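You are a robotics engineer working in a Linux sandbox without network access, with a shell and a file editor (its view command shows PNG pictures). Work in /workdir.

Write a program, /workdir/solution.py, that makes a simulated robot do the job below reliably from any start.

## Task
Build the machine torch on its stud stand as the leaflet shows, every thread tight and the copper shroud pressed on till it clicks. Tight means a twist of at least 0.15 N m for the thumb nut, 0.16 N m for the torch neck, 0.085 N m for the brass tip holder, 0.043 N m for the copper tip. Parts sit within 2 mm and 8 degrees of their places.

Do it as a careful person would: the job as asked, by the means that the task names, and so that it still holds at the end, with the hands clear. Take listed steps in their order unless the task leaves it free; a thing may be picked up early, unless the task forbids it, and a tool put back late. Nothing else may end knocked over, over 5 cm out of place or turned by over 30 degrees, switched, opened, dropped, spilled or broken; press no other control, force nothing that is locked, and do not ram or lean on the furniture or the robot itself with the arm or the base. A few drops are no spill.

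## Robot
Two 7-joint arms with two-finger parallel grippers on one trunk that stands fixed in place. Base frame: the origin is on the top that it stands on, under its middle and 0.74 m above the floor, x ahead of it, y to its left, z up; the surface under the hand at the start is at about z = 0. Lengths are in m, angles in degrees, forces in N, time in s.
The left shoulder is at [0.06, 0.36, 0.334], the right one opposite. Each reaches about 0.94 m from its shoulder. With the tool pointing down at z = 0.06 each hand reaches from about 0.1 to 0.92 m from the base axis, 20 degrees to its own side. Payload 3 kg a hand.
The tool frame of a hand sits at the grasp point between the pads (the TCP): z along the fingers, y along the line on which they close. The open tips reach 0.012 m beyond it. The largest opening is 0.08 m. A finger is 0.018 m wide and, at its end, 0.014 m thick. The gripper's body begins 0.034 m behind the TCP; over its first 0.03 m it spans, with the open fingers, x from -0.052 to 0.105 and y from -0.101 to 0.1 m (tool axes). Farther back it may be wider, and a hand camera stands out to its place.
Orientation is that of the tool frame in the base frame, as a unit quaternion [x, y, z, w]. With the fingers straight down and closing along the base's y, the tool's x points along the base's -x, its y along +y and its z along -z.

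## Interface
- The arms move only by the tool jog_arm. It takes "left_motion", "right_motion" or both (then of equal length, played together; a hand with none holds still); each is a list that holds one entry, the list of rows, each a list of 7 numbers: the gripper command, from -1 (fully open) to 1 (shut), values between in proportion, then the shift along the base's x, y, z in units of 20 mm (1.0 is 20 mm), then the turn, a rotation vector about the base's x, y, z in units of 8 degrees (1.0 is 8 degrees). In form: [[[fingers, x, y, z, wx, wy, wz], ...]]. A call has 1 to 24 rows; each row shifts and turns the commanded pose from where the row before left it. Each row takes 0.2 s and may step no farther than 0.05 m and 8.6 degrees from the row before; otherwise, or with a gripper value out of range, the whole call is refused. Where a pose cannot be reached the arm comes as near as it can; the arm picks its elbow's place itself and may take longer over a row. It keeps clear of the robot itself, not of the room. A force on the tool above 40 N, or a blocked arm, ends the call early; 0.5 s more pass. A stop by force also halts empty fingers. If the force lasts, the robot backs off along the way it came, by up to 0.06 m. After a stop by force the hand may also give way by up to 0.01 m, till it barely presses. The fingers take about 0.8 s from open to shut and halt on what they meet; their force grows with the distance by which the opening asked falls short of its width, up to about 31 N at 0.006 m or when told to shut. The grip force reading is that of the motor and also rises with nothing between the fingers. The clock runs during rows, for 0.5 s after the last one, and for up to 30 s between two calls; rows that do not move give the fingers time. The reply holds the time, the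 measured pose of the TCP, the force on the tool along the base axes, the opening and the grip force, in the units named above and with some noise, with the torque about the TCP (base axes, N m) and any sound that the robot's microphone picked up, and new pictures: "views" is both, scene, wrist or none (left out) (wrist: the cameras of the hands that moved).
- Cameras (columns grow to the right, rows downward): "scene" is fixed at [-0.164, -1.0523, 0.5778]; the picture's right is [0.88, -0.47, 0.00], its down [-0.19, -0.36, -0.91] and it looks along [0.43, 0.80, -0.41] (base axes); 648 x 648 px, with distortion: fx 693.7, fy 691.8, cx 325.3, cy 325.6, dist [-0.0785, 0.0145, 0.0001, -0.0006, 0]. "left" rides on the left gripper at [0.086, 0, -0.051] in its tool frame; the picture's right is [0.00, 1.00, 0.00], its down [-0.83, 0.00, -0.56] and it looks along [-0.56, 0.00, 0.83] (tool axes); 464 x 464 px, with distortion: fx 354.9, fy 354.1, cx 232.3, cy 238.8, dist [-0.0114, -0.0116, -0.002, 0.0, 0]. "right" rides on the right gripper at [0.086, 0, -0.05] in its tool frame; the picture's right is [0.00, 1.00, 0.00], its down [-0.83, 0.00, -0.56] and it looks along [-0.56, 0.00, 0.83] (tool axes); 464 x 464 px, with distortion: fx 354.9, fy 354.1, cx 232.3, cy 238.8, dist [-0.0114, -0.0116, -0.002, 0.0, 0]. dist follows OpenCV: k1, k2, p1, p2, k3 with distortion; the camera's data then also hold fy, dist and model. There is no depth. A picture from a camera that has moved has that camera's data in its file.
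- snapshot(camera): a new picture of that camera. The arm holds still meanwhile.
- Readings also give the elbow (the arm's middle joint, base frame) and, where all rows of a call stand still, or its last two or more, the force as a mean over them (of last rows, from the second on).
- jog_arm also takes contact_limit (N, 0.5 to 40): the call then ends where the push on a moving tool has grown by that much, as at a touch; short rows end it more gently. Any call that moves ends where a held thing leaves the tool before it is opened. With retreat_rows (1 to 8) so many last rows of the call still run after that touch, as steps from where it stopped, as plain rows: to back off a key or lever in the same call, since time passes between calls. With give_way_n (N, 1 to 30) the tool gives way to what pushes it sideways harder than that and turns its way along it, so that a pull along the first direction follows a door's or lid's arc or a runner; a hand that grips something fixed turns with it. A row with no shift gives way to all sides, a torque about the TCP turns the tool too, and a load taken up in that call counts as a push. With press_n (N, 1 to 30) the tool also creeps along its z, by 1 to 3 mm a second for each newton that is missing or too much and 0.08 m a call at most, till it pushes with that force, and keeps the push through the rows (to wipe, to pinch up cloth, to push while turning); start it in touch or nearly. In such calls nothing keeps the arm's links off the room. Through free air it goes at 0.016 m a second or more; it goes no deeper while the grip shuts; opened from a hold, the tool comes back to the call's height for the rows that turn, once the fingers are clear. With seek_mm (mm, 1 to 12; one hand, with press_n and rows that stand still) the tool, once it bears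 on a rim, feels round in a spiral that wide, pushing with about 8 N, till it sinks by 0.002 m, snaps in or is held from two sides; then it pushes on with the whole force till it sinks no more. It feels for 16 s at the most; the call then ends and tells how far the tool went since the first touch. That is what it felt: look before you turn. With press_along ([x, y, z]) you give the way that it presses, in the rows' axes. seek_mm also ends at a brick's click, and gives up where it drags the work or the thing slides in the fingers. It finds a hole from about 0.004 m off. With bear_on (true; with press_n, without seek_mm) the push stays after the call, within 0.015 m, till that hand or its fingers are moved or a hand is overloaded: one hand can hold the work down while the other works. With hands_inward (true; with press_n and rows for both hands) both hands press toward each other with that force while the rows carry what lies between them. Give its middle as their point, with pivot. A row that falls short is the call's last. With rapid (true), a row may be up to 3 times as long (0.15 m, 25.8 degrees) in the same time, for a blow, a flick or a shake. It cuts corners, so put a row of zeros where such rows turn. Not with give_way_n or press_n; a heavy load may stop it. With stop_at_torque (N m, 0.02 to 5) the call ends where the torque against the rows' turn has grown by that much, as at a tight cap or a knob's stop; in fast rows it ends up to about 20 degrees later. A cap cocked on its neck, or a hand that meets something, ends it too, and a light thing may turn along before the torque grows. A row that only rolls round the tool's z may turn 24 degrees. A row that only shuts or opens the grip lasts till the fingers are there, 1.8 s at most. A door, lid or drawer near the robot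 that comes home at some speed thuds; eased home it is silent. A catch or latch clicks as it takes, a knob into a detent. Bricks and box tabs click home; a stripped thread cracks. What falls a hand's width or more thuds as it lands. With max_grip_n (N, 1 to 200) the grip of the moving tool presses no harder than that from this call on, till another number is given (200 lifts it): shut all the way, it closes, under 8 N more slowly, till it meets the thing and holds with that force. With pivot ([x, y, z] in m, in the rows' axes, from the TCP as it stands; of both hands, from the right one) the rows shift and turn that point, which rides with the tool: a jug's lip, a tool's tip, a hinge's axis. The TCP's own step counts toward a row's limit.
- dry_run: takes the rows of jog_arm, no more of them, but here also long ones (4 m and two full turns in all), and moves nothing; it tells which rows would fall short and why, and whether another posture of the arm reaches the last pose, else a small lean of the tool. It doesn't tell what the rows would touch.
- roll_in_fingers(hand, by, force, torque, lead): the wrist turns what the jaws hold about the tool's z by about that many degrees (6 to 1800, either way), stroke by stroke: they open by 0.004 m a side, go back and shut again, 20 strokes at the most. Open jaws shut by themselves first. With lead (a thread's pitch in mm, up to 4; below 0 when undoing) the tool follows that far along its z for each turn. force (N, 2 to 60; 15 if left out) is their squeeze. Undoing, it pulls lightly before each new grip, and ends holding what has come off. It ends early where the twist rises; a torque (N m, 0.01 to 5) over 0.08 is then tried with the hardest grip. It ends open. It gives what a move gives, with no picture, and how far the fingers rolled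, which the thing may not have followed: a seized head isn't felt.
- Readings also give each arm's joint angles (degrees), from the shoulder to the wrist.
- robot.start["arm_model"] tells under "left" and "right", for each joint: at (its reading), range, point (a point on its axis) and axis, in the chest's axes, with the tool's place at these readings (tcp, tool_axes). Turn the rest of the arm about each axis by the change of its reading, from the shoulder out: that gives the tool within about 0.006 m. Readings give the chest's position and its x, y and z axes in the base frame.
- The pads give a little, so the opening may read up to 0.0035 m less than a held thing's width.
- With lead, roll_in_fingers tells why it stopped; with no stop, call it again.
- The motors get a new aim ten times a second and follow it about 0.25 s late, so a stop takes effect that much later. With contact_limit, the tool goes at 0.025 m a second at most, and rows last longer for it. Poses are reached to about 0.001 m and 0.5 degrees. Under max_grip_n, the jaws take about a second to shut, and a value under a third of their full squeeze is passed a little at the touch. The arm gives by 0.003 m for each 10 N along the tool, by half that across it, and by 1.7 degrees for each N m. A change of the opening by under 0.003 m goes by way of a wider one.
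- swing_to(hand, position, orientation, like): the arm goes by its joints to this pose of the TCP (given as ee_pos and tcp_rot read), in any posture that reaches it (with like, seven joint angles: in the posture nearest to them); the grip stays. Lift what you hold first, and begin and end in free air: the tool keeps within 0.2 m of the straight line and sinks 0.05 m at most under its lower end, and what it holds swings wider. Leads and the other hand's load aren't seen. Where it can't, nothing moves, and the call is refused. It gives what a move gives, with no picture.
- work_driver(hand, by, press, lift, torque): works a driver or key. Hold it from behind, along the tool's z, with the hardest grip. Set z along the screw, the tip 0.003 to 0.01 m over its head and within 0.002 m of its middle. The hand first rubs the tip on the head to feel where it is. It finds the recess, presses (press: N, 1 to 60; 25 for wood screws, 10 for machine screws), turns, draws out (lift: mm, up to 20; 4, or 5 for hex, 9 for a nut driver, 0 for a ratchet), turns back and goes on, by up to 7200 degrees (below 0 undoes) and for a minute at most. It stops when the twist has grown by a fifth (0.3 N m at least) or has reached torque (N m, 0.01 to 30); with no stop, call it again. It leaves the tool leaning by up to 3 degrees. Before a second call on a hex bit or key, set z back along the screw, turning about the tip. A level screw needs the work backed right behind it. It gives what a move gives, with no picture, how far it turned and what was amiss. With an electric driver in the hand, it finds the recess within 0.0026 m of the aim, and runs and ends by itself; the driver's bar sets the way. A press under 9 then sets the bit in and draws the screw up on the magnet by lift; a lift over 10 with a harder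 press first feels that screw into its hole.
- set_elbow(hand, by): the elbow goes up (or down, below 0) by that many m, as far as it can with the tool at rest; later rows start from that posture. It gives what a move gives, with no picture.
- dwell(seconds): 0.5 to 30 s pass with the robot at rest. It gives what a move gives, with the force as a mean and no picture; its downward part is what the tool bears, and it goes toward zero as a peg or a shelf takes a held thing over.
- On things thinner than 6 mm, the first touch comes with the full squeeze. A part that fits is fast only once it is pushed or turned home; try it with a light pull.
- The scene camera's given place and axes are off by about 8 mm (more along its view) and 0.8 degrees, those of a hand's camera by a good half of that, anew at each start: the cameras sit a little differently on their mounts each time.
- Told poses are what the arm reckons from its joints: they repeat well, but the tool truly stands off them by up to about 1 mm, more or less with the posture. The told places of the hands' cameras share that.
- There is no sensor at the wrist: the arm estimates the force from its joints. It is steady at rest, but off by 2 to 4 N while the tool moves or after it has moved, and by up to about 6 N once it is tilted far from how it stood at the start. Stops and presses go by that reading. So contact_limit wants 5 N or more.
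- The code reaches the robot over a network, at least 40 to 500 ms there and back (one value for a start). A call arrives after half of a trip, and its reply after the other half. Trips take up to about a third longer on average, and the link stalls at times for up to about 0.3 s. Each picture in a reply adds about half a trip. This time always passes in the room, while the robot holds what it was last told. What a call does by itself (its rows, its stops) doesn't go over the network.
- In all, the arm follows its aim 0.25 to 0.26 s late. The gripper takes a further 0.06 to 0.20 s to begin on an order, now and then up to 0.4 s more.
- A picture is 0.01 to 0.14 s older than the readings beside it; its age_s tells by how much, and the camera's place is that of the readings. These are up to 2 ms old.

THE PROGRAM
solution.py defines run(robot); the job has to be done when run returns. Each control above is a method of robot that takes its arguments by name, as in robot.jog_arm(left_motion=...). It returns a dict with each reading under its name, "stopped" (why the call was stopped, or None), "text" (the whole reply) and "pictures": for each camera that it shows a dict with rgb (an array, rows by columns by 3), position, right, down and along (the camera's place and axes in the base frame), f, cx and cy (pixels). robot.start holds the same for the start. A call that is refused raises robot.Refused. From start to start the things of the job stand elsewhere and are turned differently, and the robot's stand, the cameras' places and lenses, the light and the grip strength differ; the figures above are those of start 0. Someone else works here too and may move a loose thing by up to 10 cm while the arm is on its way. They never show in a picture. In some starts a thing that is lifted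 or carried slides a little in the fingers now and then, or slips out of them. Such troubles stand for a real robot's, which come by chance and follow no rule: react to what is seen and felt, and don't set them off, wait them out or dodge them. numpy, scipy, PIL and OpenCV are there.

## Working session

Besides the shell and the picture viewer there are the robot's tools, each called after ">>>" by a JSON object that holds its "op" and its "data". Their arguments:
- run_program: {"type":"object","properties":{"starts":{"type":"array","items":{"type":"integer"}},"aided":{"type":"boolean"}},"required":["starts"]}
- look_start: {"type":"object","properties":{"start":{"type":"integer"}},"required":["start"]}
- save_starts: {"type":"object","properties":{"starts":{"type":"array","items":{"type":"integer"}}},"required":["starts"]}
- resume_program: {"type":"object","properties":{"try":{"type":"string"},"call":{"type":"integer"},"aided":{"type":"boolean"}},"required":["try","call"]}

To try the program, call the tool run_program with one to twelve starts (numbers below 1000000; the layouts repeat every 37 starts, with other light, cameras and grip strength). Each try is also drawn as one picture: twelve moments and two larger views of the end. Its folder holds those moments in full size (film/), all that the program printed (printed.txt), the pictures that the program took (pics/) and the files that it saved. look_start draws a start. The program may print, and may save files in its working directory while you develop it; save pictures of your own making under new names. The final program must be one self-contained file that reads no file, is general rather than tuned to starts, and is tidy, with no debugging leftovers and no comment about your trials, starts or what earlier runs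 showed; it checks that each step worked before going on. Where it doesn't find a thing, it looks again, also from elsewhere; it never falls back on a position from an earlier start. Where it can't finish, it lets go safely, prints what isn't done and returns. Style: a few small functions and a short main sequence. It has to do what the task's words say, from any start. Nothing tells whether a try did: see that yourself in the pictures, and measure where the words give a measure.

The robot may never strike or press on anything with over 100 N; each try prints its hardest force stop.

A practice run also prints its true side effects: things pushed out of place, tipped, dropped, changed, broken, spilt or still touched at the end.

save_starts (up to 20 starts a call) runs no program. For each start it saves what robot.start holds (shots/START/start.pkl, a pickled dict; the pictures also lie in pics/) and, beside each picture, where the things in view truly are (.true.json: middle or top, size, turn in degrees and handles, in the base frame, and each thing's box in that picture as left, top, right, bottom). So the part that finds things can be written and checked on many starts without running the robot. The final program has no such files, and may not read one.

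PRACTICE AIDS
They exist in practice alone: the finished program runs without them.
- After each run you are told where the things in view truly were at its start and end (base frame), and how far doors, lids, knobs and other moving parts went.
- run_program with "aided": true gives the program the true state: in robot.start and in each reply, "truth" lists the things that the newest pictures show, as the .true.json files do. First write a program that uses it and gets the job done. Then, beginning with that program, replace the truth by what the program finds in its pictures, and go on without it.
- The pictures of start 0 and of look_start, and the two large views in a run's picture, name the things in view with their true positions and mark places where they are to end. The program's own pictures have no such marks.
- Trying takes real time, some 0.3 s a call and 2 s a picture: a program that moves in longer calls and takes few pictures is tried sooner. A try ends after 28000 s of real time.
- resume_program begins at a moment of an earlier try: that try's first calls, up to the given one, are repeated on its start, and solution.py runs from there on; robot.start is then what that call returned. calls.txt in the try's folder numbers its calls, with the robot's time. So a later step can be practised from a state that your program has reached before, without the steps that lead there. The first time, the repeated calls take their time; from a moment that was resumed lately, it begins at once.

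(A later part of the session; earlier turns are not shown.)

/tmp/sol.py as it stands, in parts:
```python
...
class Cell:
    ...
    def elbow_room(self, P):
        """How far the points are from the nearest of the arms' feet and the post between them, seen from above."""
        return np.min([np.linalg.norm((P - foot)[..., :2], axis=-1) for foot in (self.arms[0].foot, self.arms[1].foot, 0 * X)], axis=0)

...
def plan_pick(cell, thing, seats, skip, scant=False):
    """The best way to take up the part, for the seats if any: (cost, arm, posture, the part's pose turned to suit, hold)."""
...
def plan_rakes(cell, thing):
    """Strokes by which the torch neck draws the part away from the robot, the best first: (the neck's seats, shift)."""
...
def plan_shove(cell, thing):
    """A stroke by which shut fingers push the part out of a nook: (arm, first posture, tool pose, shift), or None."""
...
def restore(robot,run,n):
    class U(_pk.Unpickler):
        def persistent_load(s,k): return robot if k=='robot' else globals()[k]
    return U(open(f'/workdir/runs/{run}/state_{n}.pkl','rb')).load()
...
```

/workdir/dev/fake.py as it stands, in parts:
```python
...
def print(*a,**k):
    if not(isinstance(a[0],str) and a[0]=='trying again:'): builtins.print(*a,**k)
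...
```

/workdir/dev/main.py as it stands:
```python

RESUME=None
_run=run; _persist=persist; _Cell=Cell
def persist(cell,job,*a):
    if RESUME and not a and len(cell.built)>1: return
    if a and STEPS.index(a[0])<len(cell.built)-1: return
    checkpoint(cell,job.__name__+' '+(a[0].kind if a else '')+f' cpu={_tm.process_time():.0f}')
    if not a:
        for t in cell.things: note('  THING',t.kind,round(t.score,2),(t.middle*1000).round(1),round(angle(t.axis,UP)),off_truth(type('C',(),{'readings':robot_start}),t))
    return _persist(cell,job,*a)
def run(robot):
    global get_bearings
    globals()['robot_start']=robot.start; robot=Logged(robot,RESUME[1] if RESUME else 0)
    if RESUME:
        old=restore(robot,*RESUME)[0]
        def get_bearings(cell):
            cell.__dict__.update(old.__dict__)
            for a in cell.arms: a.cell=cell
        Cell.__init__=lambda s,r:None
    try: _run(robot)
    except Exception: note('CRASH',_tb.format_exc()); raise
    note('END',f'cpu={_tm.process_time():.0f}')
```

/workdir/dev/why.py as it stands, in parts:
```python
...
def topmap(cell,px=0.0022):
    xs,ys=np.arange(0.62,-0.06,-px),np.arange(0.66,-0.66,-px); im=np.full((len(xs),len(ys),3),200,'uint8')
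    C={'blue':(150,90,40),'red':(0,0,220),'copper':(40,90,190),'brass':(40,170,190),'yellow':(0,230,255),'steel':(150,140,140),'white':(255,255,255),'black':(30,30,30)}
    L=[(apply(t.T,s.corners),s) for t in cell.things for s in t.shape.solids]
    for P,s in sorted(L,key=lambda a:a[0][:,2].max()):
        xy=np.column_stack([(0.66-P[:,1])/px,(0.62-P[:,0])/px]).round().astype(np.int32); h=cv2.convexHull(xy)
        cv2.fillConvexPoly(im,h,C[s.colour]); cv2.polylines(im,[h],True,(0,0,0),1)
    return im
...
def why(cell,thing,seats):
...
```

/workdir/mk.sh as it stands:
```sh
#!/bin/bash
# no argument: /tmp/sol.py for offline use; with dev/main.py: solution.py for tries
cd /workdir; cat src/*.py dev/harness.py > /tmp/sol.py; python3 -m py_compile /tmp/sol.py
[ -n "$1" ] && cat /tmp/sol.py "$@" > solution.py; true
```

```bash
cd /workdir; for s in 84 101; do echo "=== $s"; grep -av "^#" runs/030_start$s/log.txt | cut -c1-150 | grep -a "CHECKPOINT\|ASIDE\|PICK\|RAKE\|MISHAP\|HANDOVER\|refresh.*True" | uniq | head -90; done
```

```text
=== 84
CHECKPOINT clear_the_stand  cpu=48 92
ASIDE copper tip [ 0.181 -0.36   0.014]
   refresh copper tip True 0.7 [ 180.6 -360.3   14.4] [-0.   0.1  0.1] 0 <1 -0 -1 t0/0>
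ASIDE copper tip [ 0.181 -0.36   0.014]
   refresh torch neck True 0.43 [ 316.4 -455.5   14. ] [-0.1  0.1 -0.3] 90 <0 -0 0 t90/91>
PICK torch neck left 12.5 -100.0 [-3.9  0.  10.3] 10
HANDOVER [   5.   26.    1.  133.   64.   96. -172.] [  59.    1.    1.  128.  -19.   40. -196.] 0.0 [ 0.   0.  70.4]
MISHAP the hand finds no way behind the copper tip
ASIDE copper tip [ 0.181 -0.36   0.014]
   refresh copper tip True 0.51 [ 180.7 -360.4   14.2] [ 0.  -0.2 -0.2] 0 <1 -0 -1 t0/0>
ASIDE copper tip [ 0.181 -0.36   0.014]
   refresh torch neck True 0.48 [433.2   4.   43. ] [ 0.7  0.3 -0.2] 0 <1 0 -0 t0/0>
PICK torch neck left 6.1 30.0 [ 2.   0.  72.9] 30
RAKE copper tip left [64. 39.  2. 94. 66. 62. 92.] [ 33. -56.   0.] 35 56
   refresh copper tip True 0.51 [ 206.5 -412.     4.2] [ -4.2   0.4 -10. ] 86 <0 -1 -1 t86/90>
ASIDE copper tip [ 0.206 -0.412  0.004]
MISHAP the hands have no room for the copper tip
ASIDE gas diffuser [ 0.304 -0.153  0.018]
   refresh gas diffuser True 0.64 [ 303.8 -152.4   18.6] [-0.1  0.1  0.5] 0 <1 -0 1 t0/0>
PICK gas diffuser right 3.3 10.0 [ 0.7  0.  16.9] 10
CHECKPOINT mount insulating plate cpu=137 268
   refresh insulating plate True 0.73 [233.8 120.   23.3] [0.8 0.4 1.8] 0 <1 0 0 t0/0>
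PICK insulating plate right 2.8 0.0 [-14.   0.  10.] 0
CHECKPOINT mount spring housing cpu=144 308
   refresh spring housing True 0.72 [191.9 255.9  20.3] [ 0.5 -0.   0.5] 0 <1 -1 0 t0/0>
PICK spring housing right 3.6 -10.0 [-14.7   0.   18.9] 10
CHECKPOINT mount die spring cpu=152 351
   refresh die spring True 0.68 [313.  353.7  12.2] [-0.3  0.   0. ] 0 <0 -0 0 t0/0>
PICK die spring right 2.8 0.0 [ 0.   0.  26.5] 0
CHECKPOINT mount die spring cpu=159 402
   refresh die spring True 0.58 [388.2 247.3  23.8] [-0.1  0.1 -0. ] 1 <0 -1 -0 t1/0>
PICK die spring left 1.9 180.0 [ 0.   0.  -2.5] 1
CHECKPOINT mount die spring cpu=165 445
   refresh die spring True 0.6 [305.3 286.4  23.5] [ 0.3 -0.1 -0.1] 0 <0 -1 -0 t0/0>
PICK die spring right 3.0 0.0 [ 0.   0.  26.5] 0
CHECKPOINT mount die spring cpu=172 491
   refresh die spring True 0.6 [503.1 181.6  11.9] [ 0.6  0.7 -1.1] 0 <0 -0 -0 t0/0>
PICK die spring left 1.6 180.0 [ 0.   0.  -2.5] 0
CHECKPOINT mount neck plate cpu=177 535
   refresh neck plate True 0.43 [ 390.3 -102.6   18.9] [-0.7 -0.1  0.2] 0 <0 -1 -0 t0/0>
PICK neck plate right 2.6 0.0 [ 0.  0. 26.] 0
CHECKPOINT mount thumb nut cpu=185 582
   refresh thumb nut True 0.35 [183.6 -82.2   7.4] [0.5 0.7 0.5] 0 <1 -0 -1 t0/0>
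PICK thumb nut left 2.1 0.0 [ 0.   0.  14.8] 0
CHECKPOINT mount thumb nut cpu=196 722
   refresh thumb nut True 0.46 [ 471.7 -352.2    7.5] [0.  0.2 0.4] 0 <1 -0 -1 t0/0>
PICK thumb nut right 1.4 0.0 [ 0.   0.  14.8] 0
CHECKPOINT mount torch neck cpu=207 858
   refresh torch neck True 0.73 [433.1   2.9  42.3] [ 0.9 -0.2  0.3] 0 <0 -0 -1 t0/0>
PICK torch neck left 1.7 0.0 [ 0.   0.  70.4] 0
CHECKPOINT mount insulator ring cpu=217 961
   refresh insulator ring True 0.73 [368.8   0.    4.3] [-0.2  0.1  0.2] 0 <-0 0 -1 t0/0>
PICK insulator ring left 2.4 180.0 [ 0.  0. -5.] 0
CHECKPOINT mount brass tip holder cpu=225 1007
   refresh brass tip holder True 0.58 [ 277.  -460.6   12.1] [ 0.  -0.3  0. ] 0 <1 -1 0 t0/0>
PICK brass tip holder right 3.9 0.0 [ 0.  0. 16.] 0
CHECKPOINT mount gas diffuser cpu=231 1119
   refresh gas diffuser True 0.62 [ 451.  -152.4   10.1] [ 0.3 -0.5  0. ] 0 <-0 -0 0 t0/0>
PICK gas diffuser right 0.3 0.0 [ 0.  0. 17.] 0
CHECKPOINT mount copper tip cpu=238 1163
   refresh copper tip True 0.55 [ 206.6 -411.8    4.5] [-0.5  0.  -0.2] 90 <1 -1 -1 t90/90>
ASIDE copper tip [ 0.207 -0.412  0.004]
MISHAP the hands have no room for the copper tip
   refresh copper tip True 0.54 [ 206.5 -411.8    4.5] [-0.1 -0.   0. ] 90 <1 -1 -1 t90/90>
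ASIDE copper tip [ 0.207 -0.412  0.004]
MISHAP the hands have no room for the copper tip
   refresh copper tip True 0.51 [ 206.3 -411.8    4.2] [-0.2  0.  -0.3] 90 <0 -1 -1 t90/90>
ASIDE copper tip [ 0.206 -0.412  0.004]
MISHAP the hands have no room for the copper tip
   refresh copper tip True 0.53 [ 206.5 -411.9    4.2] [ 0.2 -0.1 -0. ] 90 <0 -1 -1 t90/90>
ASIDE copper tip [ 0.206 -0.412  0.004]
MISHAP the hands have no room for the copper tip
   refresh copper tip True 0.48 [ 206.4 -411.9    4.2] [-0.  0. -0.] 90 <0 -1 -1 t90/90>
ASIDE copper tip [ 0.206 -0.412  0.004]
MISHAP the hands have no room for the copper tip
   refresh copper tip True 0.48 [ 206.4 -411.8    4. ] [-0.   0.1 -0.1] 90 <0 -1 -1 t90/90>
ASIDE copper tip [ 0.206 -0.412  0.004]
MISHAP the hands have no room for the copper tip
   refresh copper tip True 0.5 [ 206.4 -412.     3.9] [-0.  -0.2 -0.1] 90 <0 -1 -1 t90/90>
ASIDE copper tip [ 0.206 -0.412  0.004]
MISHAP the hands have no room for the copper tip
   refresh copper tip True 0.49 [ 206.6 -411.7    3.9] [ 0.2  0.2 -0. ] 90 <1 -1 -1 t90/90>
ASIDE copper tip [ 0.207 -0.412  0.004]
MISHAP the hands have no room for the copper tip
   refresh copper tip True 0.55 [ 206.2 -411.6    4. ] [-0.4  0.1  0.1] 90 <0 -1 -1 t90/90>
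ASIDE copper tip [ 0.206 -0.412  0.004]
MISHAP the hands have no room for the copper tip
   refresh copper tip True 0.48 [ 206.2 -411.8    4. ] [-0.  -0.1 -0. ] 90 <0 -1 -1 t90/90>
ASIDE copper tip [ 0.206 -0.412  0.004]
MISHAP the hands have no room for the copper tip
=== 101
CHECKPOINT clear_the_stand  cpu=53 96
ASIDE neck plate [0.3   0.018 0.02 ]
   refresh neck plate True 0.63 [300.3  17.9  19.2] [-0.1 -0.5 -0.7] 34 <0 -1 -1 t34/34>
ASIDE neck plate [0.3   0.018 0.019]
PICK neck plate left 3.1 40.0 [ 0.   0.6 41.6] 6
   refresh neck plate True 0.8 [497.3 343.3  18.6] [ 0.9 -0.8 -0.3] 0 <0 -1 -0 t0/0>
PICK neck plate left 0.7 0.0 [ 0.  0. 21.] 0
ASIDE die spring [0.15  0.277 0.012]
   refresh die spring True 0.43 [148.1 278.2  10.2] [-1.4  0.7 -1.8] 16 <-1 0 -2 t16/0>
ASIDE die spring [0.148 0.278 0.01 ]
   refresh torch neck True 0.79 [ 229.8 -229.4   53.3] [-0.8 -0.3 -0.1] 0 <-0 -0 -2 t0/0>
PICK torch neck right 6.3 30.0 [ 6.  0. 47.] 30
RAKE die spring right [ 67.  33.   4. 113.  86.  46.  43.] [ -0. -50.   0.] 25 55
   refresh die spring True 0.46 [139.3 230.1   5.4] [-8.8 -3.  -4.8] 90 <0 0 -1 t90/90>
ASIDE die spring [0.139 0.23  0.005]
MISHAP the hands have no room for the die spring
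ASIDE gas diffuser [ 0.187 -0.024  0.01 ]
   refresh gas diffuser True 0.55 [186.2 -23.5   9.7] [-0.7  0.6 -0.2] 0 <0 0 -0 t0/0>
PICK gas diffuser left 2.8 0.0 [ 0.  0. 17.] 0
CHECKPOINT mount insulating plate cpu=147 298
   refresh insulating plate True 0.77 [210.5 165.4  22.8] [0.  1.  0.9] 0 <0 0 -0 t0/0>
PICK insulating plate right 2.3 0.0 [-14.   0.  10.] 0
CHECKPOINT mount spring housing cpu=155 345
   refresh spring housing True 0.83 [309.  311.2  25.7] [ 0.1 -0.1  0.1] 12 <1 -1 -0 t12/12>
PICK spring housing right 3.1 0.0 [-14.   0.  15.] 12
CHECKPOINT mount die spring cpu=163 398
   refresh die spring True 0.45 [143.  175.5  11.9] [-0.4 -0.1  0.3] 5 <0 0 -0 t5/0>
PICK die spring right 4.6 0.0 [-5.   0.  26.5] 5
MISHAP the die spring is not where it was
   refresh die spring True 0.61 [194.7 399.   11.5] [-0.2 -0.3  0.1] 0 <1 -1 -1 t0/0>
PICK die spring left 10.6 -130.0 [-3.1  0.  -4.1] 50
CHECKPOINT mount die spring cpu=172 460
   refresh die spring True 0.6 [453.4 225.3  11.4] [-0.3 -0.2  0.6] 1 <0 -1 -1 t1/0>
PICK die spring left 2.4 180.0 [ 5.   0.  -2.5] 1
CHECKPOINT mount die spring cpu=179 506
   refresh die spring True 0.48 [139.6 230.1   5.6] [ 0.5  0.4 -0.1] 90 <1 0 -0 t90/90>
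ASIDE die spring [0.14  0.23  0.006]
MISHAP the hands have no room for the die spring
   refresh die spring True 0.53 [ 98.2 240.7  13.3] [-0.7 -0.5 -0.2] 0 <1 1 1 t0/0>
PICK die spring right 10.3 -30.0 [-2.  0. 29.] 30
CHECKPOINT mount die spring cpu=192 560
   refresh die spring True 0.48 [139.3 230.    5.5] [ 0.1  0.  -0. ] 90 <0 -0 -0 t90/90>
ASIDE die spring [0.139 0.23  0.006]
MISHAP the hands have no room for the die spring
   refresh die spring True 0.42 [139.4 230.1   5.5] [0.1 0.1 0. ] 90 <0 0 -0 t90/90>
ASIDE die spring [0.139 0.23  0.006]
MISHAP the hands have no room for the die spring
   refresh die spring True 0.47 [139.3 230.1   5.6] [-0.1 -0.   0. ] 90 <0 0 -0 t90/90>
ASIDE die spring [0.139 0.23  0.006]
MISHAP the hands have no room for the die spring
   refresh die spring True 0.45 [139.5 230.1   5.5] [ 0.2 -0.  -0. ] 90 <1 0 -0 t90/90>
ASIDE die spring [0.14  0.23  0.006]
MISHAP the hands have no room for the die spring
   refresh die spring True 0.46 [139.5 229.9   5.6] [-0.1 -0.2  0. ] 90 <0 -0 -0 t90/90>
ASIDE die spring [0.139 0.23  0.006]
MISHAP the hands have no room for the die spring
   refresh die spring True 0.48 [139.4 229.9   5.6] [-0.   0.   0.1] 90 <0 -0 -0 t90/90>
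ASIDE die spring [0.139 0.23  0.006]
MISHAP the hands have no room for the die spring
   refresh die spring True 0.43 [139.3 230.    5.6] [-0.1  0.1 -0.1] 90 <0 0 -0 t90/90>
ASIDE die spring [0.139 0.23  0.006]
MISHAP the hands have no room for the die spring
   refresh die spring True 0.49 [139.4 230.    5.5] [ 0.   0.  -0.1] 90 <0 0 -1 t90/90>
ASIDE die spring [0.139 0.23  0.005]
MISHAP the hands have no room for the die spring
   refresh die spring True 0.4 [139.5 230.3   6.9] [0.2 0.2 1.4] 88 <1 0 1 t88/90>
ASIDE die spring [0.14  0.23  0.007]
PICK die spring left 12.2 130.0 [11.1  0.   1.9] 42
MISHAP the left hand is held up
   refresh die spring True 0.41 [139.3 230.    5.5] [0.9 1.1 0.2] 90 <0 0 -0 t90/90>
ASIDE die spring [0.139 0.23  0.006]
MISHAP the hands have no room for the die spring
   refresh die spring True 0.49 [139.2 230.2   5.6] [-0.1  0.1  0. ] 90 <0 0 -0 t90/90>
ASIDE die spring [0.139 0.23  0.006]
MISHAP the hands have no room for the die spring
   refresh die spring True 0.48 [139.2 230.    5.5] [ 0.1 -0.2 -0. ] 90 <0 -0 -0 t90/90>
ASIDE die spring [0.139 0.23  0.006]
MISHAP the hands have no room for the die spring
```

```bash
cd /workdir; ./mk.sh; cat > /tmp/t.py <<'E'
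import sys; sys.argv=['x']
exec(open('/workdir/dev/why.py').read())
ims=[]
for run,n,kind in (('030_start84',268,'copper tip'),('030_start101',560,'die spring')):
    cell,_=restore(None,run,n)
    t=min([t for t in cell.loose if t.kind==kind],key=lambda t:cell.elbow_room(t.middle))
    print(run,cell.elbow_room(t.middle),t.axis)
    why(cell,t,None)
    t0=time.time(); print('scant',plan_pick(cell,t,None,[t],True) is not None,'shove',plan_shove(cell,t) is not None,'rakes',len(plan_rakes(cell,t)),time.time()-t0)
    ims.append(topmap(cell,0.0011)[150:])
cv2.imwrite('/tmp/a.png',np.vstack(ims))
E
python3 /tmp/t.py
```

```text
030_start84 0.15518624710084444 [-0.3363 -0.9387  0.076 ]
copper tip [ 206. -412.    4.] tilt 86 r [np.float64(0.786), np.float64(0.155)] bottom -1.3
 options 664 direct 664 [-130. -120. -110. -100.  -90.  -80.  -70.  -60.  -50.  -40.   40.   50.   60.   70.   80.   90.  100.  110.  120.  130.] takers 
  direct: tilt ok 432 room 0
  any: tilt ok 432 room 0
scant False shove False rakes 0 1.3997387886047363
030_start101 0.15224725976651593 [0.4586 0.8886 0.    ]
die spring [139. 230.   6.] tilt 90 r [np.float64(0.152), np.float64(0.595)] bottom 0.0
 options 612 direct 612 [-140. -130. -120. -110. -100.  -90.  -80.  -70.  -60.  -50.  -40.   40.   50.   60.   70.   80.   90.  100.  110.  120.  130.  140.] takers 
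  direct: tilt ok 1224 room 0
  any: tilt ok 1224 room 0
scant False shove False rakes 0 1.5681052207946777
```

View /tmp/a.png

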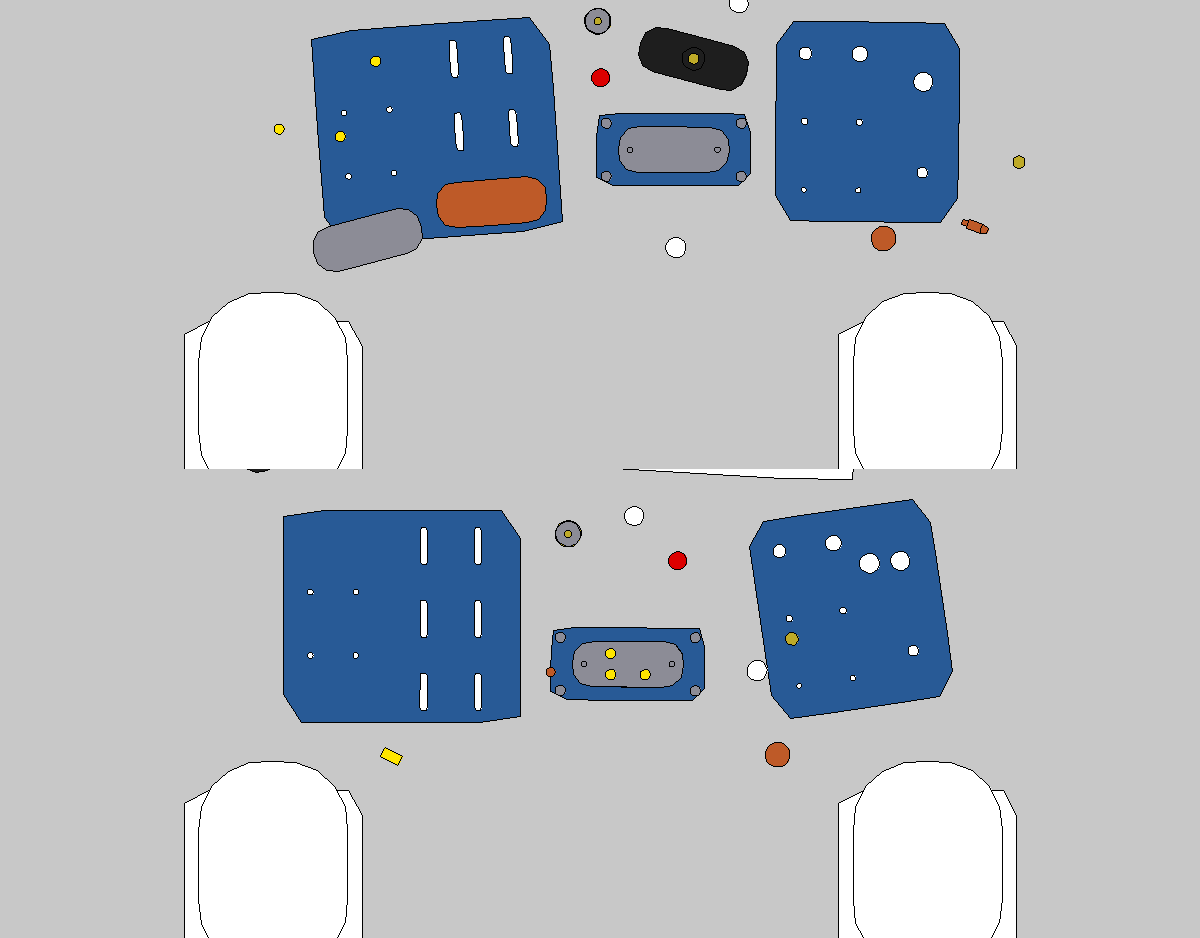

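```bash
cd /workdir; wc -l src/*; cat src/f_plan.py
```

```text
    94 src/a_geom.py
   250 src/b_shapes.py
   432 src/c_vision.py
   430 src/d_arm.py
   216 src/e_eyes.py
   316 src/f_plan.py
   298 src/g_work.py
   276 src/h_build.py
  2312 total

# ------------------------------------------------------------------ planning

DOWN = np.diag([-1.0, 1, -1])   # the axes of a tool that points down
STANDOFF = 0.075                # from here a hand goes straight to a part
RAKE, RAKE_GAP = "torch neck", 0.005   # the part that draws others out of corners, and how far behind them it begins
HOLD = np.dtype([("T", float, (4, 4)), ("width", float), ("pitch", float), ("cost", float)])   # T: the tool in the part's frame


def opening_for(kind):
    return SHAPES[kind].width + 9 * MM


def backed(tools, by):
    return tools @ pose([0, 0, -by])


def tilt_of(tools):
    return np.degrees(np.arccos(np.clip(-tools[..., 2, 2], -1, 1)))


def band_holds(shape, band, scant):
    """The ways to hold a part by one of its solids; if scant, also those by the very tips of the fingers."""
    step = MM * (1 if scant else max(1, round((band.z1 - band.z0) / MM / 8)))
    asides = [0, -14, 14, -30, 30] if band.a else range(-8, 9, 2) if scant else [0, -5, 5] if band.r0 < 6 * MM else [0, -4, 4]
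    heights = np.arange(band.z0 - (3 + 4 * scant) * MM, band.z1 + (4 + 4 * scant) * MM, step)
    pitch, x, z = grid(np.arange(-170, 181, 10), np.array(asides) * MM, heights).T
    T = backed(pose(np.column_stack([x, 0 * x, z]), turn(Y, pitch) @ DOWN), 4 * MM)
    line = np.arange(band.z0 + 0.25 * MM, band.z1, 0.5 * MM)
    on_pad = (line[:, None] * UP + (np.clip(x, -band.a, band.a)[:, None] * X - T[:, :3, 3])[:, None]) @ T[:, :3, :3]
    inside = np.minimum(9 * MM - np.abs(on_pad[..., 0]), 10 * MM - np.abs(on_pad[..., 2] - 2 * MM))
    touch = np.clip(inside / (3 * MM), 0, 1)
    length = touch.sum(1) / 2   # mm of the band that lie well on the pads
    lever = np.hypot(touch @ line / np.maximum(touch.sum(1), 1) - shape.height / 2, x * (band.a > 0))
    width = 2 * (band.b + band.r0)
    cost = np.maximum(0, 12 - length) / 6 + lever / 0.04 + 2 * (1 - width / shape.width) + np.abs(x) * 100 * (band.a == 0)
    hand = gripper_balls(width)
    T = pose(R=turn(UP, 90 * (band.a < shape.solids[0].a))) @ T   # a spigot on a plate is taken lengthwise
    P = apply(T, hand[:, :3])
    margins = np.where(hand[:, 3] > 0.01, 4 * MM, -0.5 * MM)
    clear = (shape.distance(P) - hand[:, 3] > margins).all(1) & (length > (1 if scant else 3.5))
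    for wider in (solid for solid in shape.solids if solid.b + solid.r0 > band.b + band.r0 + MM):
        clear &= (wider.distance(P) - hand[:, 3]).min(1) > 1.5 * MM
    return np.array(list(zip(T, [width] * len(T), pitch, cost)), HOLD)[clear]


@lru_cache(maxsize=None)
def holds(kind, scant=False):
    shape = SHAPES[kind]
    bands = [s for s in shape.solids if s.r0 == s.r1 > 4 * MM and s.x == 0 and (scant or s.a == shape.solids[0].a)]
    return np.sort(np.concatenate([band_holds(shape, band, scant) for band in bands]), order="cost")


def symmetries(kind):
    """The turns about its middle that leave a part as it is."""
    shape = SHAPES[kind]
    yaws = turn(UP, np.arange(0, 360, 180 if kind in PLATES else 15 if shape.round else 60))
    R = np.concatenate([yaws, yaws @ turn(X, 180)]) if kind in TWO_ENDED else yaws
    return pose(shape.middle, R) @ pose(-shape.middle)


def hand_room(cell, tools, opening, skip):
    """What speaks against the open hand going to each of the tool poses; infinite where it has no room."""
    cost = np.zeros(len(tools))
    for back, least, weight in ((0, 0.4, 0.1), (7, 1, 0.25), (18, 1.5, 0.1), (35, 2, 0.05), (55, 2, 0.05)):
        left = np.flatnonzero(np.isfinite(cost))
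        if len(left):
            gap = cell.hand_gap(backed(tools[left], back * MM), opening, skip, 6 * MM) / MM
            cost[left] += np.where(gap < least, np.inf, weight * (6 - gap))
    return cost


def reachable(cell, arms, tools, starts, costs, opening, skip, most=4000):
    """Those tool poses that have room and are in reach, the best first: (cost, index, arm, posture at its start)."""
    order = np.argsort(costs)[:min(np.isfinite(costs).sum(), most)]
    pool = []
    for some in np.split(order, [n for n in (100, 300, 700, *range(1500, most, 1250)) if n < len(order)]):
        room = hand_room(cell, tools[some], opening, skip)
        ceiling = costs[some].max(initial=0) + 3
        some, room = some[np.isfinite(room)], room[np.isfinite(room)]
        for arm in arms if len(some) else ():
            index, Q, effort = arm.ways_in(tools[some], starts[some], opening)
            effort = effort + 2 * cell.whim(2)[cell.arms.index(arm)]
            pool += zip(costs[some[index]] + room[index] + effort, some[index], [arm] * len(Q), Q)
        pool.sort(key=lambda way: way[0])
        while pool and pool[0][0] < ceiling:
            yield pool.pop(0)
    yield from pool


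def awkwardness(tools):
    """What speaks against setting a part down with the tool at these slants."""
    tilt = tilt_of(tools)
    return np.where(tilt > 100, np.inf, np.minimum(tilt / 12, 2 + tilt / 90))


def placing_holds(cell, kind, options, seats, skip):
    """Those holds by which the part can be set down on one of the seats, with that in their cost."""
    tools = (seats[::1 + len(seats) // 13, None] @ options["T"]).reshape(-1, 4, 4)
    cost = awkwardness(tools)
    cost[cost < np.inf] += hand_room(cell, tools[cost < np.inf], opening_for(kind), skip)
    options = options.copy()
    options["cost"] += cost.reshape(-1, max(len(options), 1)).min(0, initial=np.inf)
    return np.sort(options[np.isfinite(options["cost"])], order="cost")


def taking_holds(cell, kind, seats, skip=()):
    """The best few holds of each pitch for a hand that takes the part over to set it on one of the seats."""
    options = placing_holds(cell, kind, holds(kind)[tilt_of(seats[0] @ holds(kind)["T"]) < 35], seats, skip)
    rank = np.array([(options["pitch"][:i] == pitch).sum() for i, pitch in enumerate(options["pitch"])])
    return options[np.argsort(rank + 0.1 * options["cost"])[:40]]


def clear_height(cell, seat, kind):
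    """How far above the seat a part is clear of the things round it."""
    near = [thing for thing in cell.things if thing.distance(seat[None, :3, 3], 0.2)[0] < SHAPES[kind].radius + 0.05]
    bottom = Thing(kind, seat).box[0][2]
    return max([0] + [thing.box[1][2] - bottom for thing in near if thing.kind in PARTS + FIXTURES]) + 0.022


def lookout(tools, height):
    """Where a tool waits, over its place, so that its camera sees the place."""
    return shifted(tools, height * UP - 0.05 * np.sin(np.radians(tilt_of(tools)))[..., None] ** 2 * tools[..., :3, 2])


def ways_to_put(arm, load, seats, skip=(), count=5, short=0.0):
    """Ways to bring a part that is held like the load to the seats, or that much short of them: (first posture, seat)."""
    tools = shifted(seats @ inv(load.T), short * UP)
    starts = lookout(tools, clear_height(arm.cell, seats[0], load.kind) - 5 * short)
    ways = reachable(arm.cell, [arm], tools, starts, awkwardness(tools) + arm.cell.whim(len(tools)), opening_for(load.kind), skip)
    return [(posture, seats[k]) for _, k, _, posture in islice(ways, count)]


def hands_gap(giver, giver_opening, takers, taker_opening):
    """The gap between one hand and another, for each pose of the other."""
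    a, b = (gripper_balls(opening).astype(np.float32) for opening in (giver_opening, taker_opening))
    return ball_gap(apply((inv(giver) @ takers).astype(np.float32), b[:, :3]), b[:, 3], a[:, :3], a[:, 3])


def partners(kind, giver, options):
    """Those holds (with T in the part's frame) by which one hand can take the part from another, and their turns."""
    opening, S = opening_for(kind), symmetries(kind)
    turns, index = np.repeat(S, len(options), 0), np.tile(np.arange(len(options)), len(S))
    takers = options[index]
    for giver_back, taker_back in ((0, 0), (0, 10), (10, 0), (0, 25), (25, 0), (0, 50)):
        gap = hands_gap(backed(giver, giver_back * MM), opening, backed(turns @ takers["T"], taker_back * MM), opening)
        takers["cost"] += np.maximum(0, 6 * MM - gap) * 100
        takers, turns = takers[gap > 1.5 * MM], turns[gap > 1.5 * MM]
        if not len(takers):
            break
    order = np.argsort(takers["cost"])
    return takers[order], turns[order]


def plan_pick(cell, thing, seats, skip, scant=False):
    """The best way to take up the part, for the seats if any: (cost, arm, posture, the part's pose turned to suit, hold)."""
    kind, poses = thing.kind, thing.T @ symmetries(thing.kind)
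    options = holds(kind, scant)
    options = options[(tilt_of(poses[:, None] @ options["T"]) < 50).any(0)]
    direct, takers = options, options[:0]
    if seats is not None:
        direct, takers = placing_holds(cell, kind, options, seats, skip), taking_holds(cell, kind, seats, skip)
        options["cost"] += takers["cost"].min(initial=np.inf) + 6
        options = np.concatenate([direct, options])

    @lru_cache(maxsize=None)
    def sequel(arm, h):
        """What speaks against the rest of the way, with that arm and hold."""
        if h >= len(direct):
            return 0 if len(partners(kind, options["T"][h], takers)[0]) else np.inf
        if seats is None:
            return 0
        ways = ways_to_put(arm, Thing(kind, inv(options["T"][h])), seats, skip, 1)
        return arm.strain(ways[0][0]) if ways else np.inf

    tools = (poses[:, None] @ options["T"]).reshape(-1, 4, 4)
    costs = np.tile(options["cost"], len(poses)) + (tilt_of(tools) / 30) ** 2 + cell.whim(len(tools))
    costs[(tilt_of(tools) > 50) | (apply(tools, [[-0.009, 0, 0.012], [0.009, 0, 0.012]])[..., 2].min(1) < 0)] = np.inf
    starts, most, best = backed(tools, STANDOFF), 80000 if scant else 4000, None
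    for cost, k, arm, posture in reachable(cell, cell.arms, tools, starts, costs, opening_for(kind), skip, most):
        s, h = divmod(k, len(options))
        if cost + sequel(arm, h) < (best[0] if best else np.inf):
            best = cost + sequel(arm, h), arm, posture, poses[s], options[h]
        if best and best[0] < cost + 0.8 or sequel.cache_info().currsize > (40 if best else 100):
            break
    return best


def meetings(giver, between, count=150):
    """Poses of the giving tool, all over the space between the arms, with the taking tool at between from it."""
    rng, toward = np.random.default_rng(0), unit(giver.other.foot - giver.foot)
    spread = angle(UP, between[:3, 2])
    points = rng.uniform([0.24, -0.14, 0.16], [0.42, 0.14, 0.34], (count, 3))
    normal = unit(np.cross(UP, between[:3, 2]) + 1e-6 * X)
    own = np.column_stack([np.cross(normal, UP), normal, UP])
    R = (turn(UP, rng.uniform(-50, 50, count)) @ turn(toward, rng.uniform(-25, 25, count))
         @ turn(np.cross(toward, UP), spread * rng.uniform(0.4, 0.9, count)) @ frame(0 * UP, -UP, -toward)[:3, :3] @ own.T)
    return pose(points, R)


def plan_handover(giver, seats):
    """Ways for the other hand to take the load, the best first: (postures of giver and taker, the load turned, hold)."""
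    cell, taker, kind = giver.cell, giver.other, giver.load.kind
    options, turns = partners(kind, inv(giver.load.T), taking_holds(cell, kind, seats))
    ways = []
    for hold, load in list(zip(options, giver.load.T @ turns))[:12]:
        between = load @ hold["T"]
        tools = meetings(giver, between, 60)
        index, QA = giver.chain.postures(tools)
        if not len(QA):
            continue
        (away, keep), resting = giver.follow(QA, backed(tools[index], 0.06), 2), taker.rest(tools[0, :3, 3])
        keep &= (giver.margin(QA, resting) > 0) & (giver.margin(away[:, -1], resting) > -0.005)
        index, QA = index[keep], QA[keep]
        for i, QB, effort in zip(*taker.ways_in(tools @ between, backed(tools @ between, STANDOFF), opening_for(kind))):
            for qa in QA[index == i]:
                cost = hold["cost"] + effort + giver.effort(qa[None])[0] + tools[i, 2, 3] * 6 + tilt_of(tools[i] @ between) / 40
                ways.append((cost, qa, QB, load, hold))
        if len(ways) > 100:
            break
    for _, qa, qb, load, hold in sorted(ways, key=lambda way: way[0])[:60]:
        if taker.margin(qb, qa)[0] > 0:
            yield qa, qb, load, hold


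def in_the_way(cell, thing, margin):
    """The loose parts that come nearer than the margin to the thing on its way up."""
    P = apply(thing.T, thing.shape.skin) + np.array([3, 7, 13, 22, 35])[:, None, None] * MM * UP
    return [other for other in cell.loose if other is not thing and other.distance(P).min() < margin]


def plan_rakes(cell, thing):
    """Strokes by which the torch neck draws the part away from the robot, the best first: (the neck's seats, shift)."""
    spot, corners = thing.middle * [1, 1, 0], apply(thing.T, thing.shape.corners)
    top, others, plans = corners[:, 2].max(), [other for other in cell.things if other is not thing], []
    outward = max(range(0, 360, 5), key=lambda bearing: cell.elbow_room(spot + 0.02 * heading(bearing)))
    for aside, length, lean, toward in grid(np.arange(-75, 76, 15), [0.02, 0.03, 0.045, 0.06], [25, 35], [-35, 0, 35]):
        way, R = heading(outward + aside), turn(heading(outward + toward + 90), lean)
        body = np.vstack([SHAPES[RAKE].corners, SHAPES[RAKE].skin[::3]]) @ R.T
        start = spot - 8 * MM * R[:, 2] * [1, 1, 0] + (3 * MM - body[:, 2].min()) * UP
        front = ((start + body)[start[2] + body[:, 2] < top + 2 * MM] @ way).max()
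        start, shift = start + ((corners @ way).min() - RAKE_GAP - front) * way, (length + RAKE_GAP) * way
        swept = start + body + np.array([0.03 * UP, 0 * UP, shift / 2, shift])[:, None]
        path = spot + 8 * MM * UP + np.linspace(0, length + max(0, top - thing.shape.width), 5)[:, None] * way   # it may fall over
        room = min(other.distance(path).min() for other in others) - thing.shape.width / 2
        gain = min(cell.elbow_room(spot + length * way), 0.155) - cell.elbow_room(spot)
        if gain > 0.008 and room > 0.002 and cell.distance(swept, [thing]).min() > 2.5 * MM:
            cost = length * 25 - gain * 100 + max(0, 0.025 - room) * 150 + abs(toward) / 100
            plans.append((cost, pose(start, R) @ symmetries(RAKE), shift))
    return [plans[k][1:] for k in np.argsort([plan[0] for plan in plans] + cell.whim(len(plans)) / 2)[:40]]


def can_stroke(arm, posture, tool, shift):
    """Whether the arm gets from the posture straight to the tool pose and on by the shift."""
    down, reached = arm.follow(posture, tool[None])
    along, drawn = arm.follow(down[:, -1], shifted(tool, shift)[None])
    trail = np.vstack([down[0], along[0]])
    return reached[0] and drawn[0] and arm.robot_gap(trail, 0.03, arm.other.rest(tool[:3, 3])).min() > GUARD + 5 * MM


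def way_to_rake(arm, load, rakes):
    """The first of the strokes that the arm can make with such a load: (first posture, seat, shift), or None."""
    return next(((posture, seat, shift) for seats, shift in rakes for posture, seat in ways_to_put(arm, load, seats, count=3)
                 if can_stroke(arm, posture, seat @ inv(load.T), shift)), None)


def plan_shove(cell, thing):
    """A stroke by which shut fingers push the part out of a nook: (arm, first posture, tool pose, shift), or None."""
    corners, others = apply(thing.T, thing.shape.corners), [other for other in cell.things if other is not thing]
    tips, strokes = gripper_balls(0)[gripper_balls(0)[:, 2] > 0], []
    for bearing, length in grid(np.arange(0, 360, 5), [0.03, 0.055, 0.08]):
        way = heading(bearing)
        path = corners + np.linspace(0, length, 9)[:, None, None] * way + 3 * MM * UP
        gaps = np.min([other.distance(path, 0.03).min(1) for other in others], axis=0)
        if gaps.min() > min(gaps[0], 0) - MM and gaps[-1] > gaps[0] + 6 * MM and cell.elbow_room(thing.middle + length * way) > 0.15:
            for yaw, lean, aside in grid([0, 90, 180, 270], [-25, -12, 0, 12, 25], np.array([-4, 0, 4]) * MM):
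                R = turn(way, lean) @ turn(UP, bearing + yaw) @ DOWN
                front, low = ((tips[:, :3] @ (along @ R) + tips[:, 3]).max() for along in (way, -UP))
                spot = thing.middle + aside * heading(bearing + 90) - way * (((thing.middle - corners) @ way).max() + front + RAKE_GAP)
                cost = length * 25 - gaps[-1] * 200 + front * 200 + abs(lean) / 25 + abs(aside) * 200
                strokes.append((cost, pose([*spot[:2], max(corners[:, 2].min(), 0) + low + 2.5 * MM], R), (length + RAKE_GAP) * way))
    if not strokes:
        return None
    costs, tools, shifts = map(np.array, zip(*strokes))
    for share in (0.5, 0.25, 0.75, 1):
        left = np.flatnonzero(np.isfinite(costs))
        for some in np.split(left, range(500, len(left), 500)) if len(left) else ():
            costs[some[cell.hand_gap(shifted(tools[some], share * shifts[some]), 0, [thing], 2 * MM) < MM]] = np.inf
    for _, k, arm, posture in reachable(cell, cell.arms, tools, backed(tools, STANDOFF), costs + cell.whim(len(costs)), 0, ()):
        if can_stroke(arm, posture, tools[k], shifts[k]):
            return arm, posture, tools[k], shifts[k]
    return None


def free_seats(cell, thing, bottom):
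    """For a few spots on the table or a board, well clear of everything, the poses of the part with its bottom there."""
    radius = np.linalg.norm((apply(thing.T, thing.shape.corners) - thing.middle)[:, :2], axis=1).max()
    ys = [other.T[1, 3] for other in cell.things]
    xs, ys = np.arange(0.08, 0.58, 0.004), np.arange(min(ys + [-0.44]), max(ys + [0.44]), 0.004)
    points = grid(xs, ys, np.array([6, 16, 24, 36, 50]) * MM).reshape(len(xs), len(ys), 5, 3)
    filled = cell.distance(points, [thing], 0.004) < 0.002
    on_board = filled[..., 0] & (cell.distance(points[..., 0, :], [t for t in cell.things if "board" not in t.kind]) < -0.002)
    room = np.array([cv2.distanceTransform(np.pad(mask & ~filled[..., 1:].any(-1), 1).astype(np.uint8), cv2.DIST_L2, 5)[1:-1, 1:-1]
                     for mask in (~filled[..., 0], on_board)]) * 0.004 - radius
    level = points[..., 0, :] * [1, 1, 0]
    cost = np.linalg.norm(level - thing.middle, axis=-1) * 3 + np.maximum(0, 0.035 - room) * 150
    for point, reach, weight in [(cell.built[0].T[:3, 3], 0.14 + radius, 100)] + [(arm.foot, 0.3, 30) for arm in cell.arms]:
        cost += np.maximum(0, reach - np.linalg.norm(level - point, axis=-1)) * weight
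    cost += np.maximum(0, level[..., 0] - 0.44) * 50 + np.maximum(0, 0.25 - level[..., 0]) * 15
    cost += np.where(room < 4 * MM, np.inf, 0) + cell.whim(cost.size).reshape(cost.shape)
    for _ in range(6):
        floor, i, j = np.unravel_index(cost.argmin(), cost.shape)
        if np.isfinite(cost[floor, i, j]):
            spot = level[i, j] + (floor * 12 * MM - bottom) * UP
            yield pose(spot, turn(UP, np.arange(0, 360, 30))) @ shifted(thing.T, -thing.middle * [1, 1, 0])
        cost[:, np.linalg.norm(level - level[i, j], axis=-1) < 0.06] = np.inf
```

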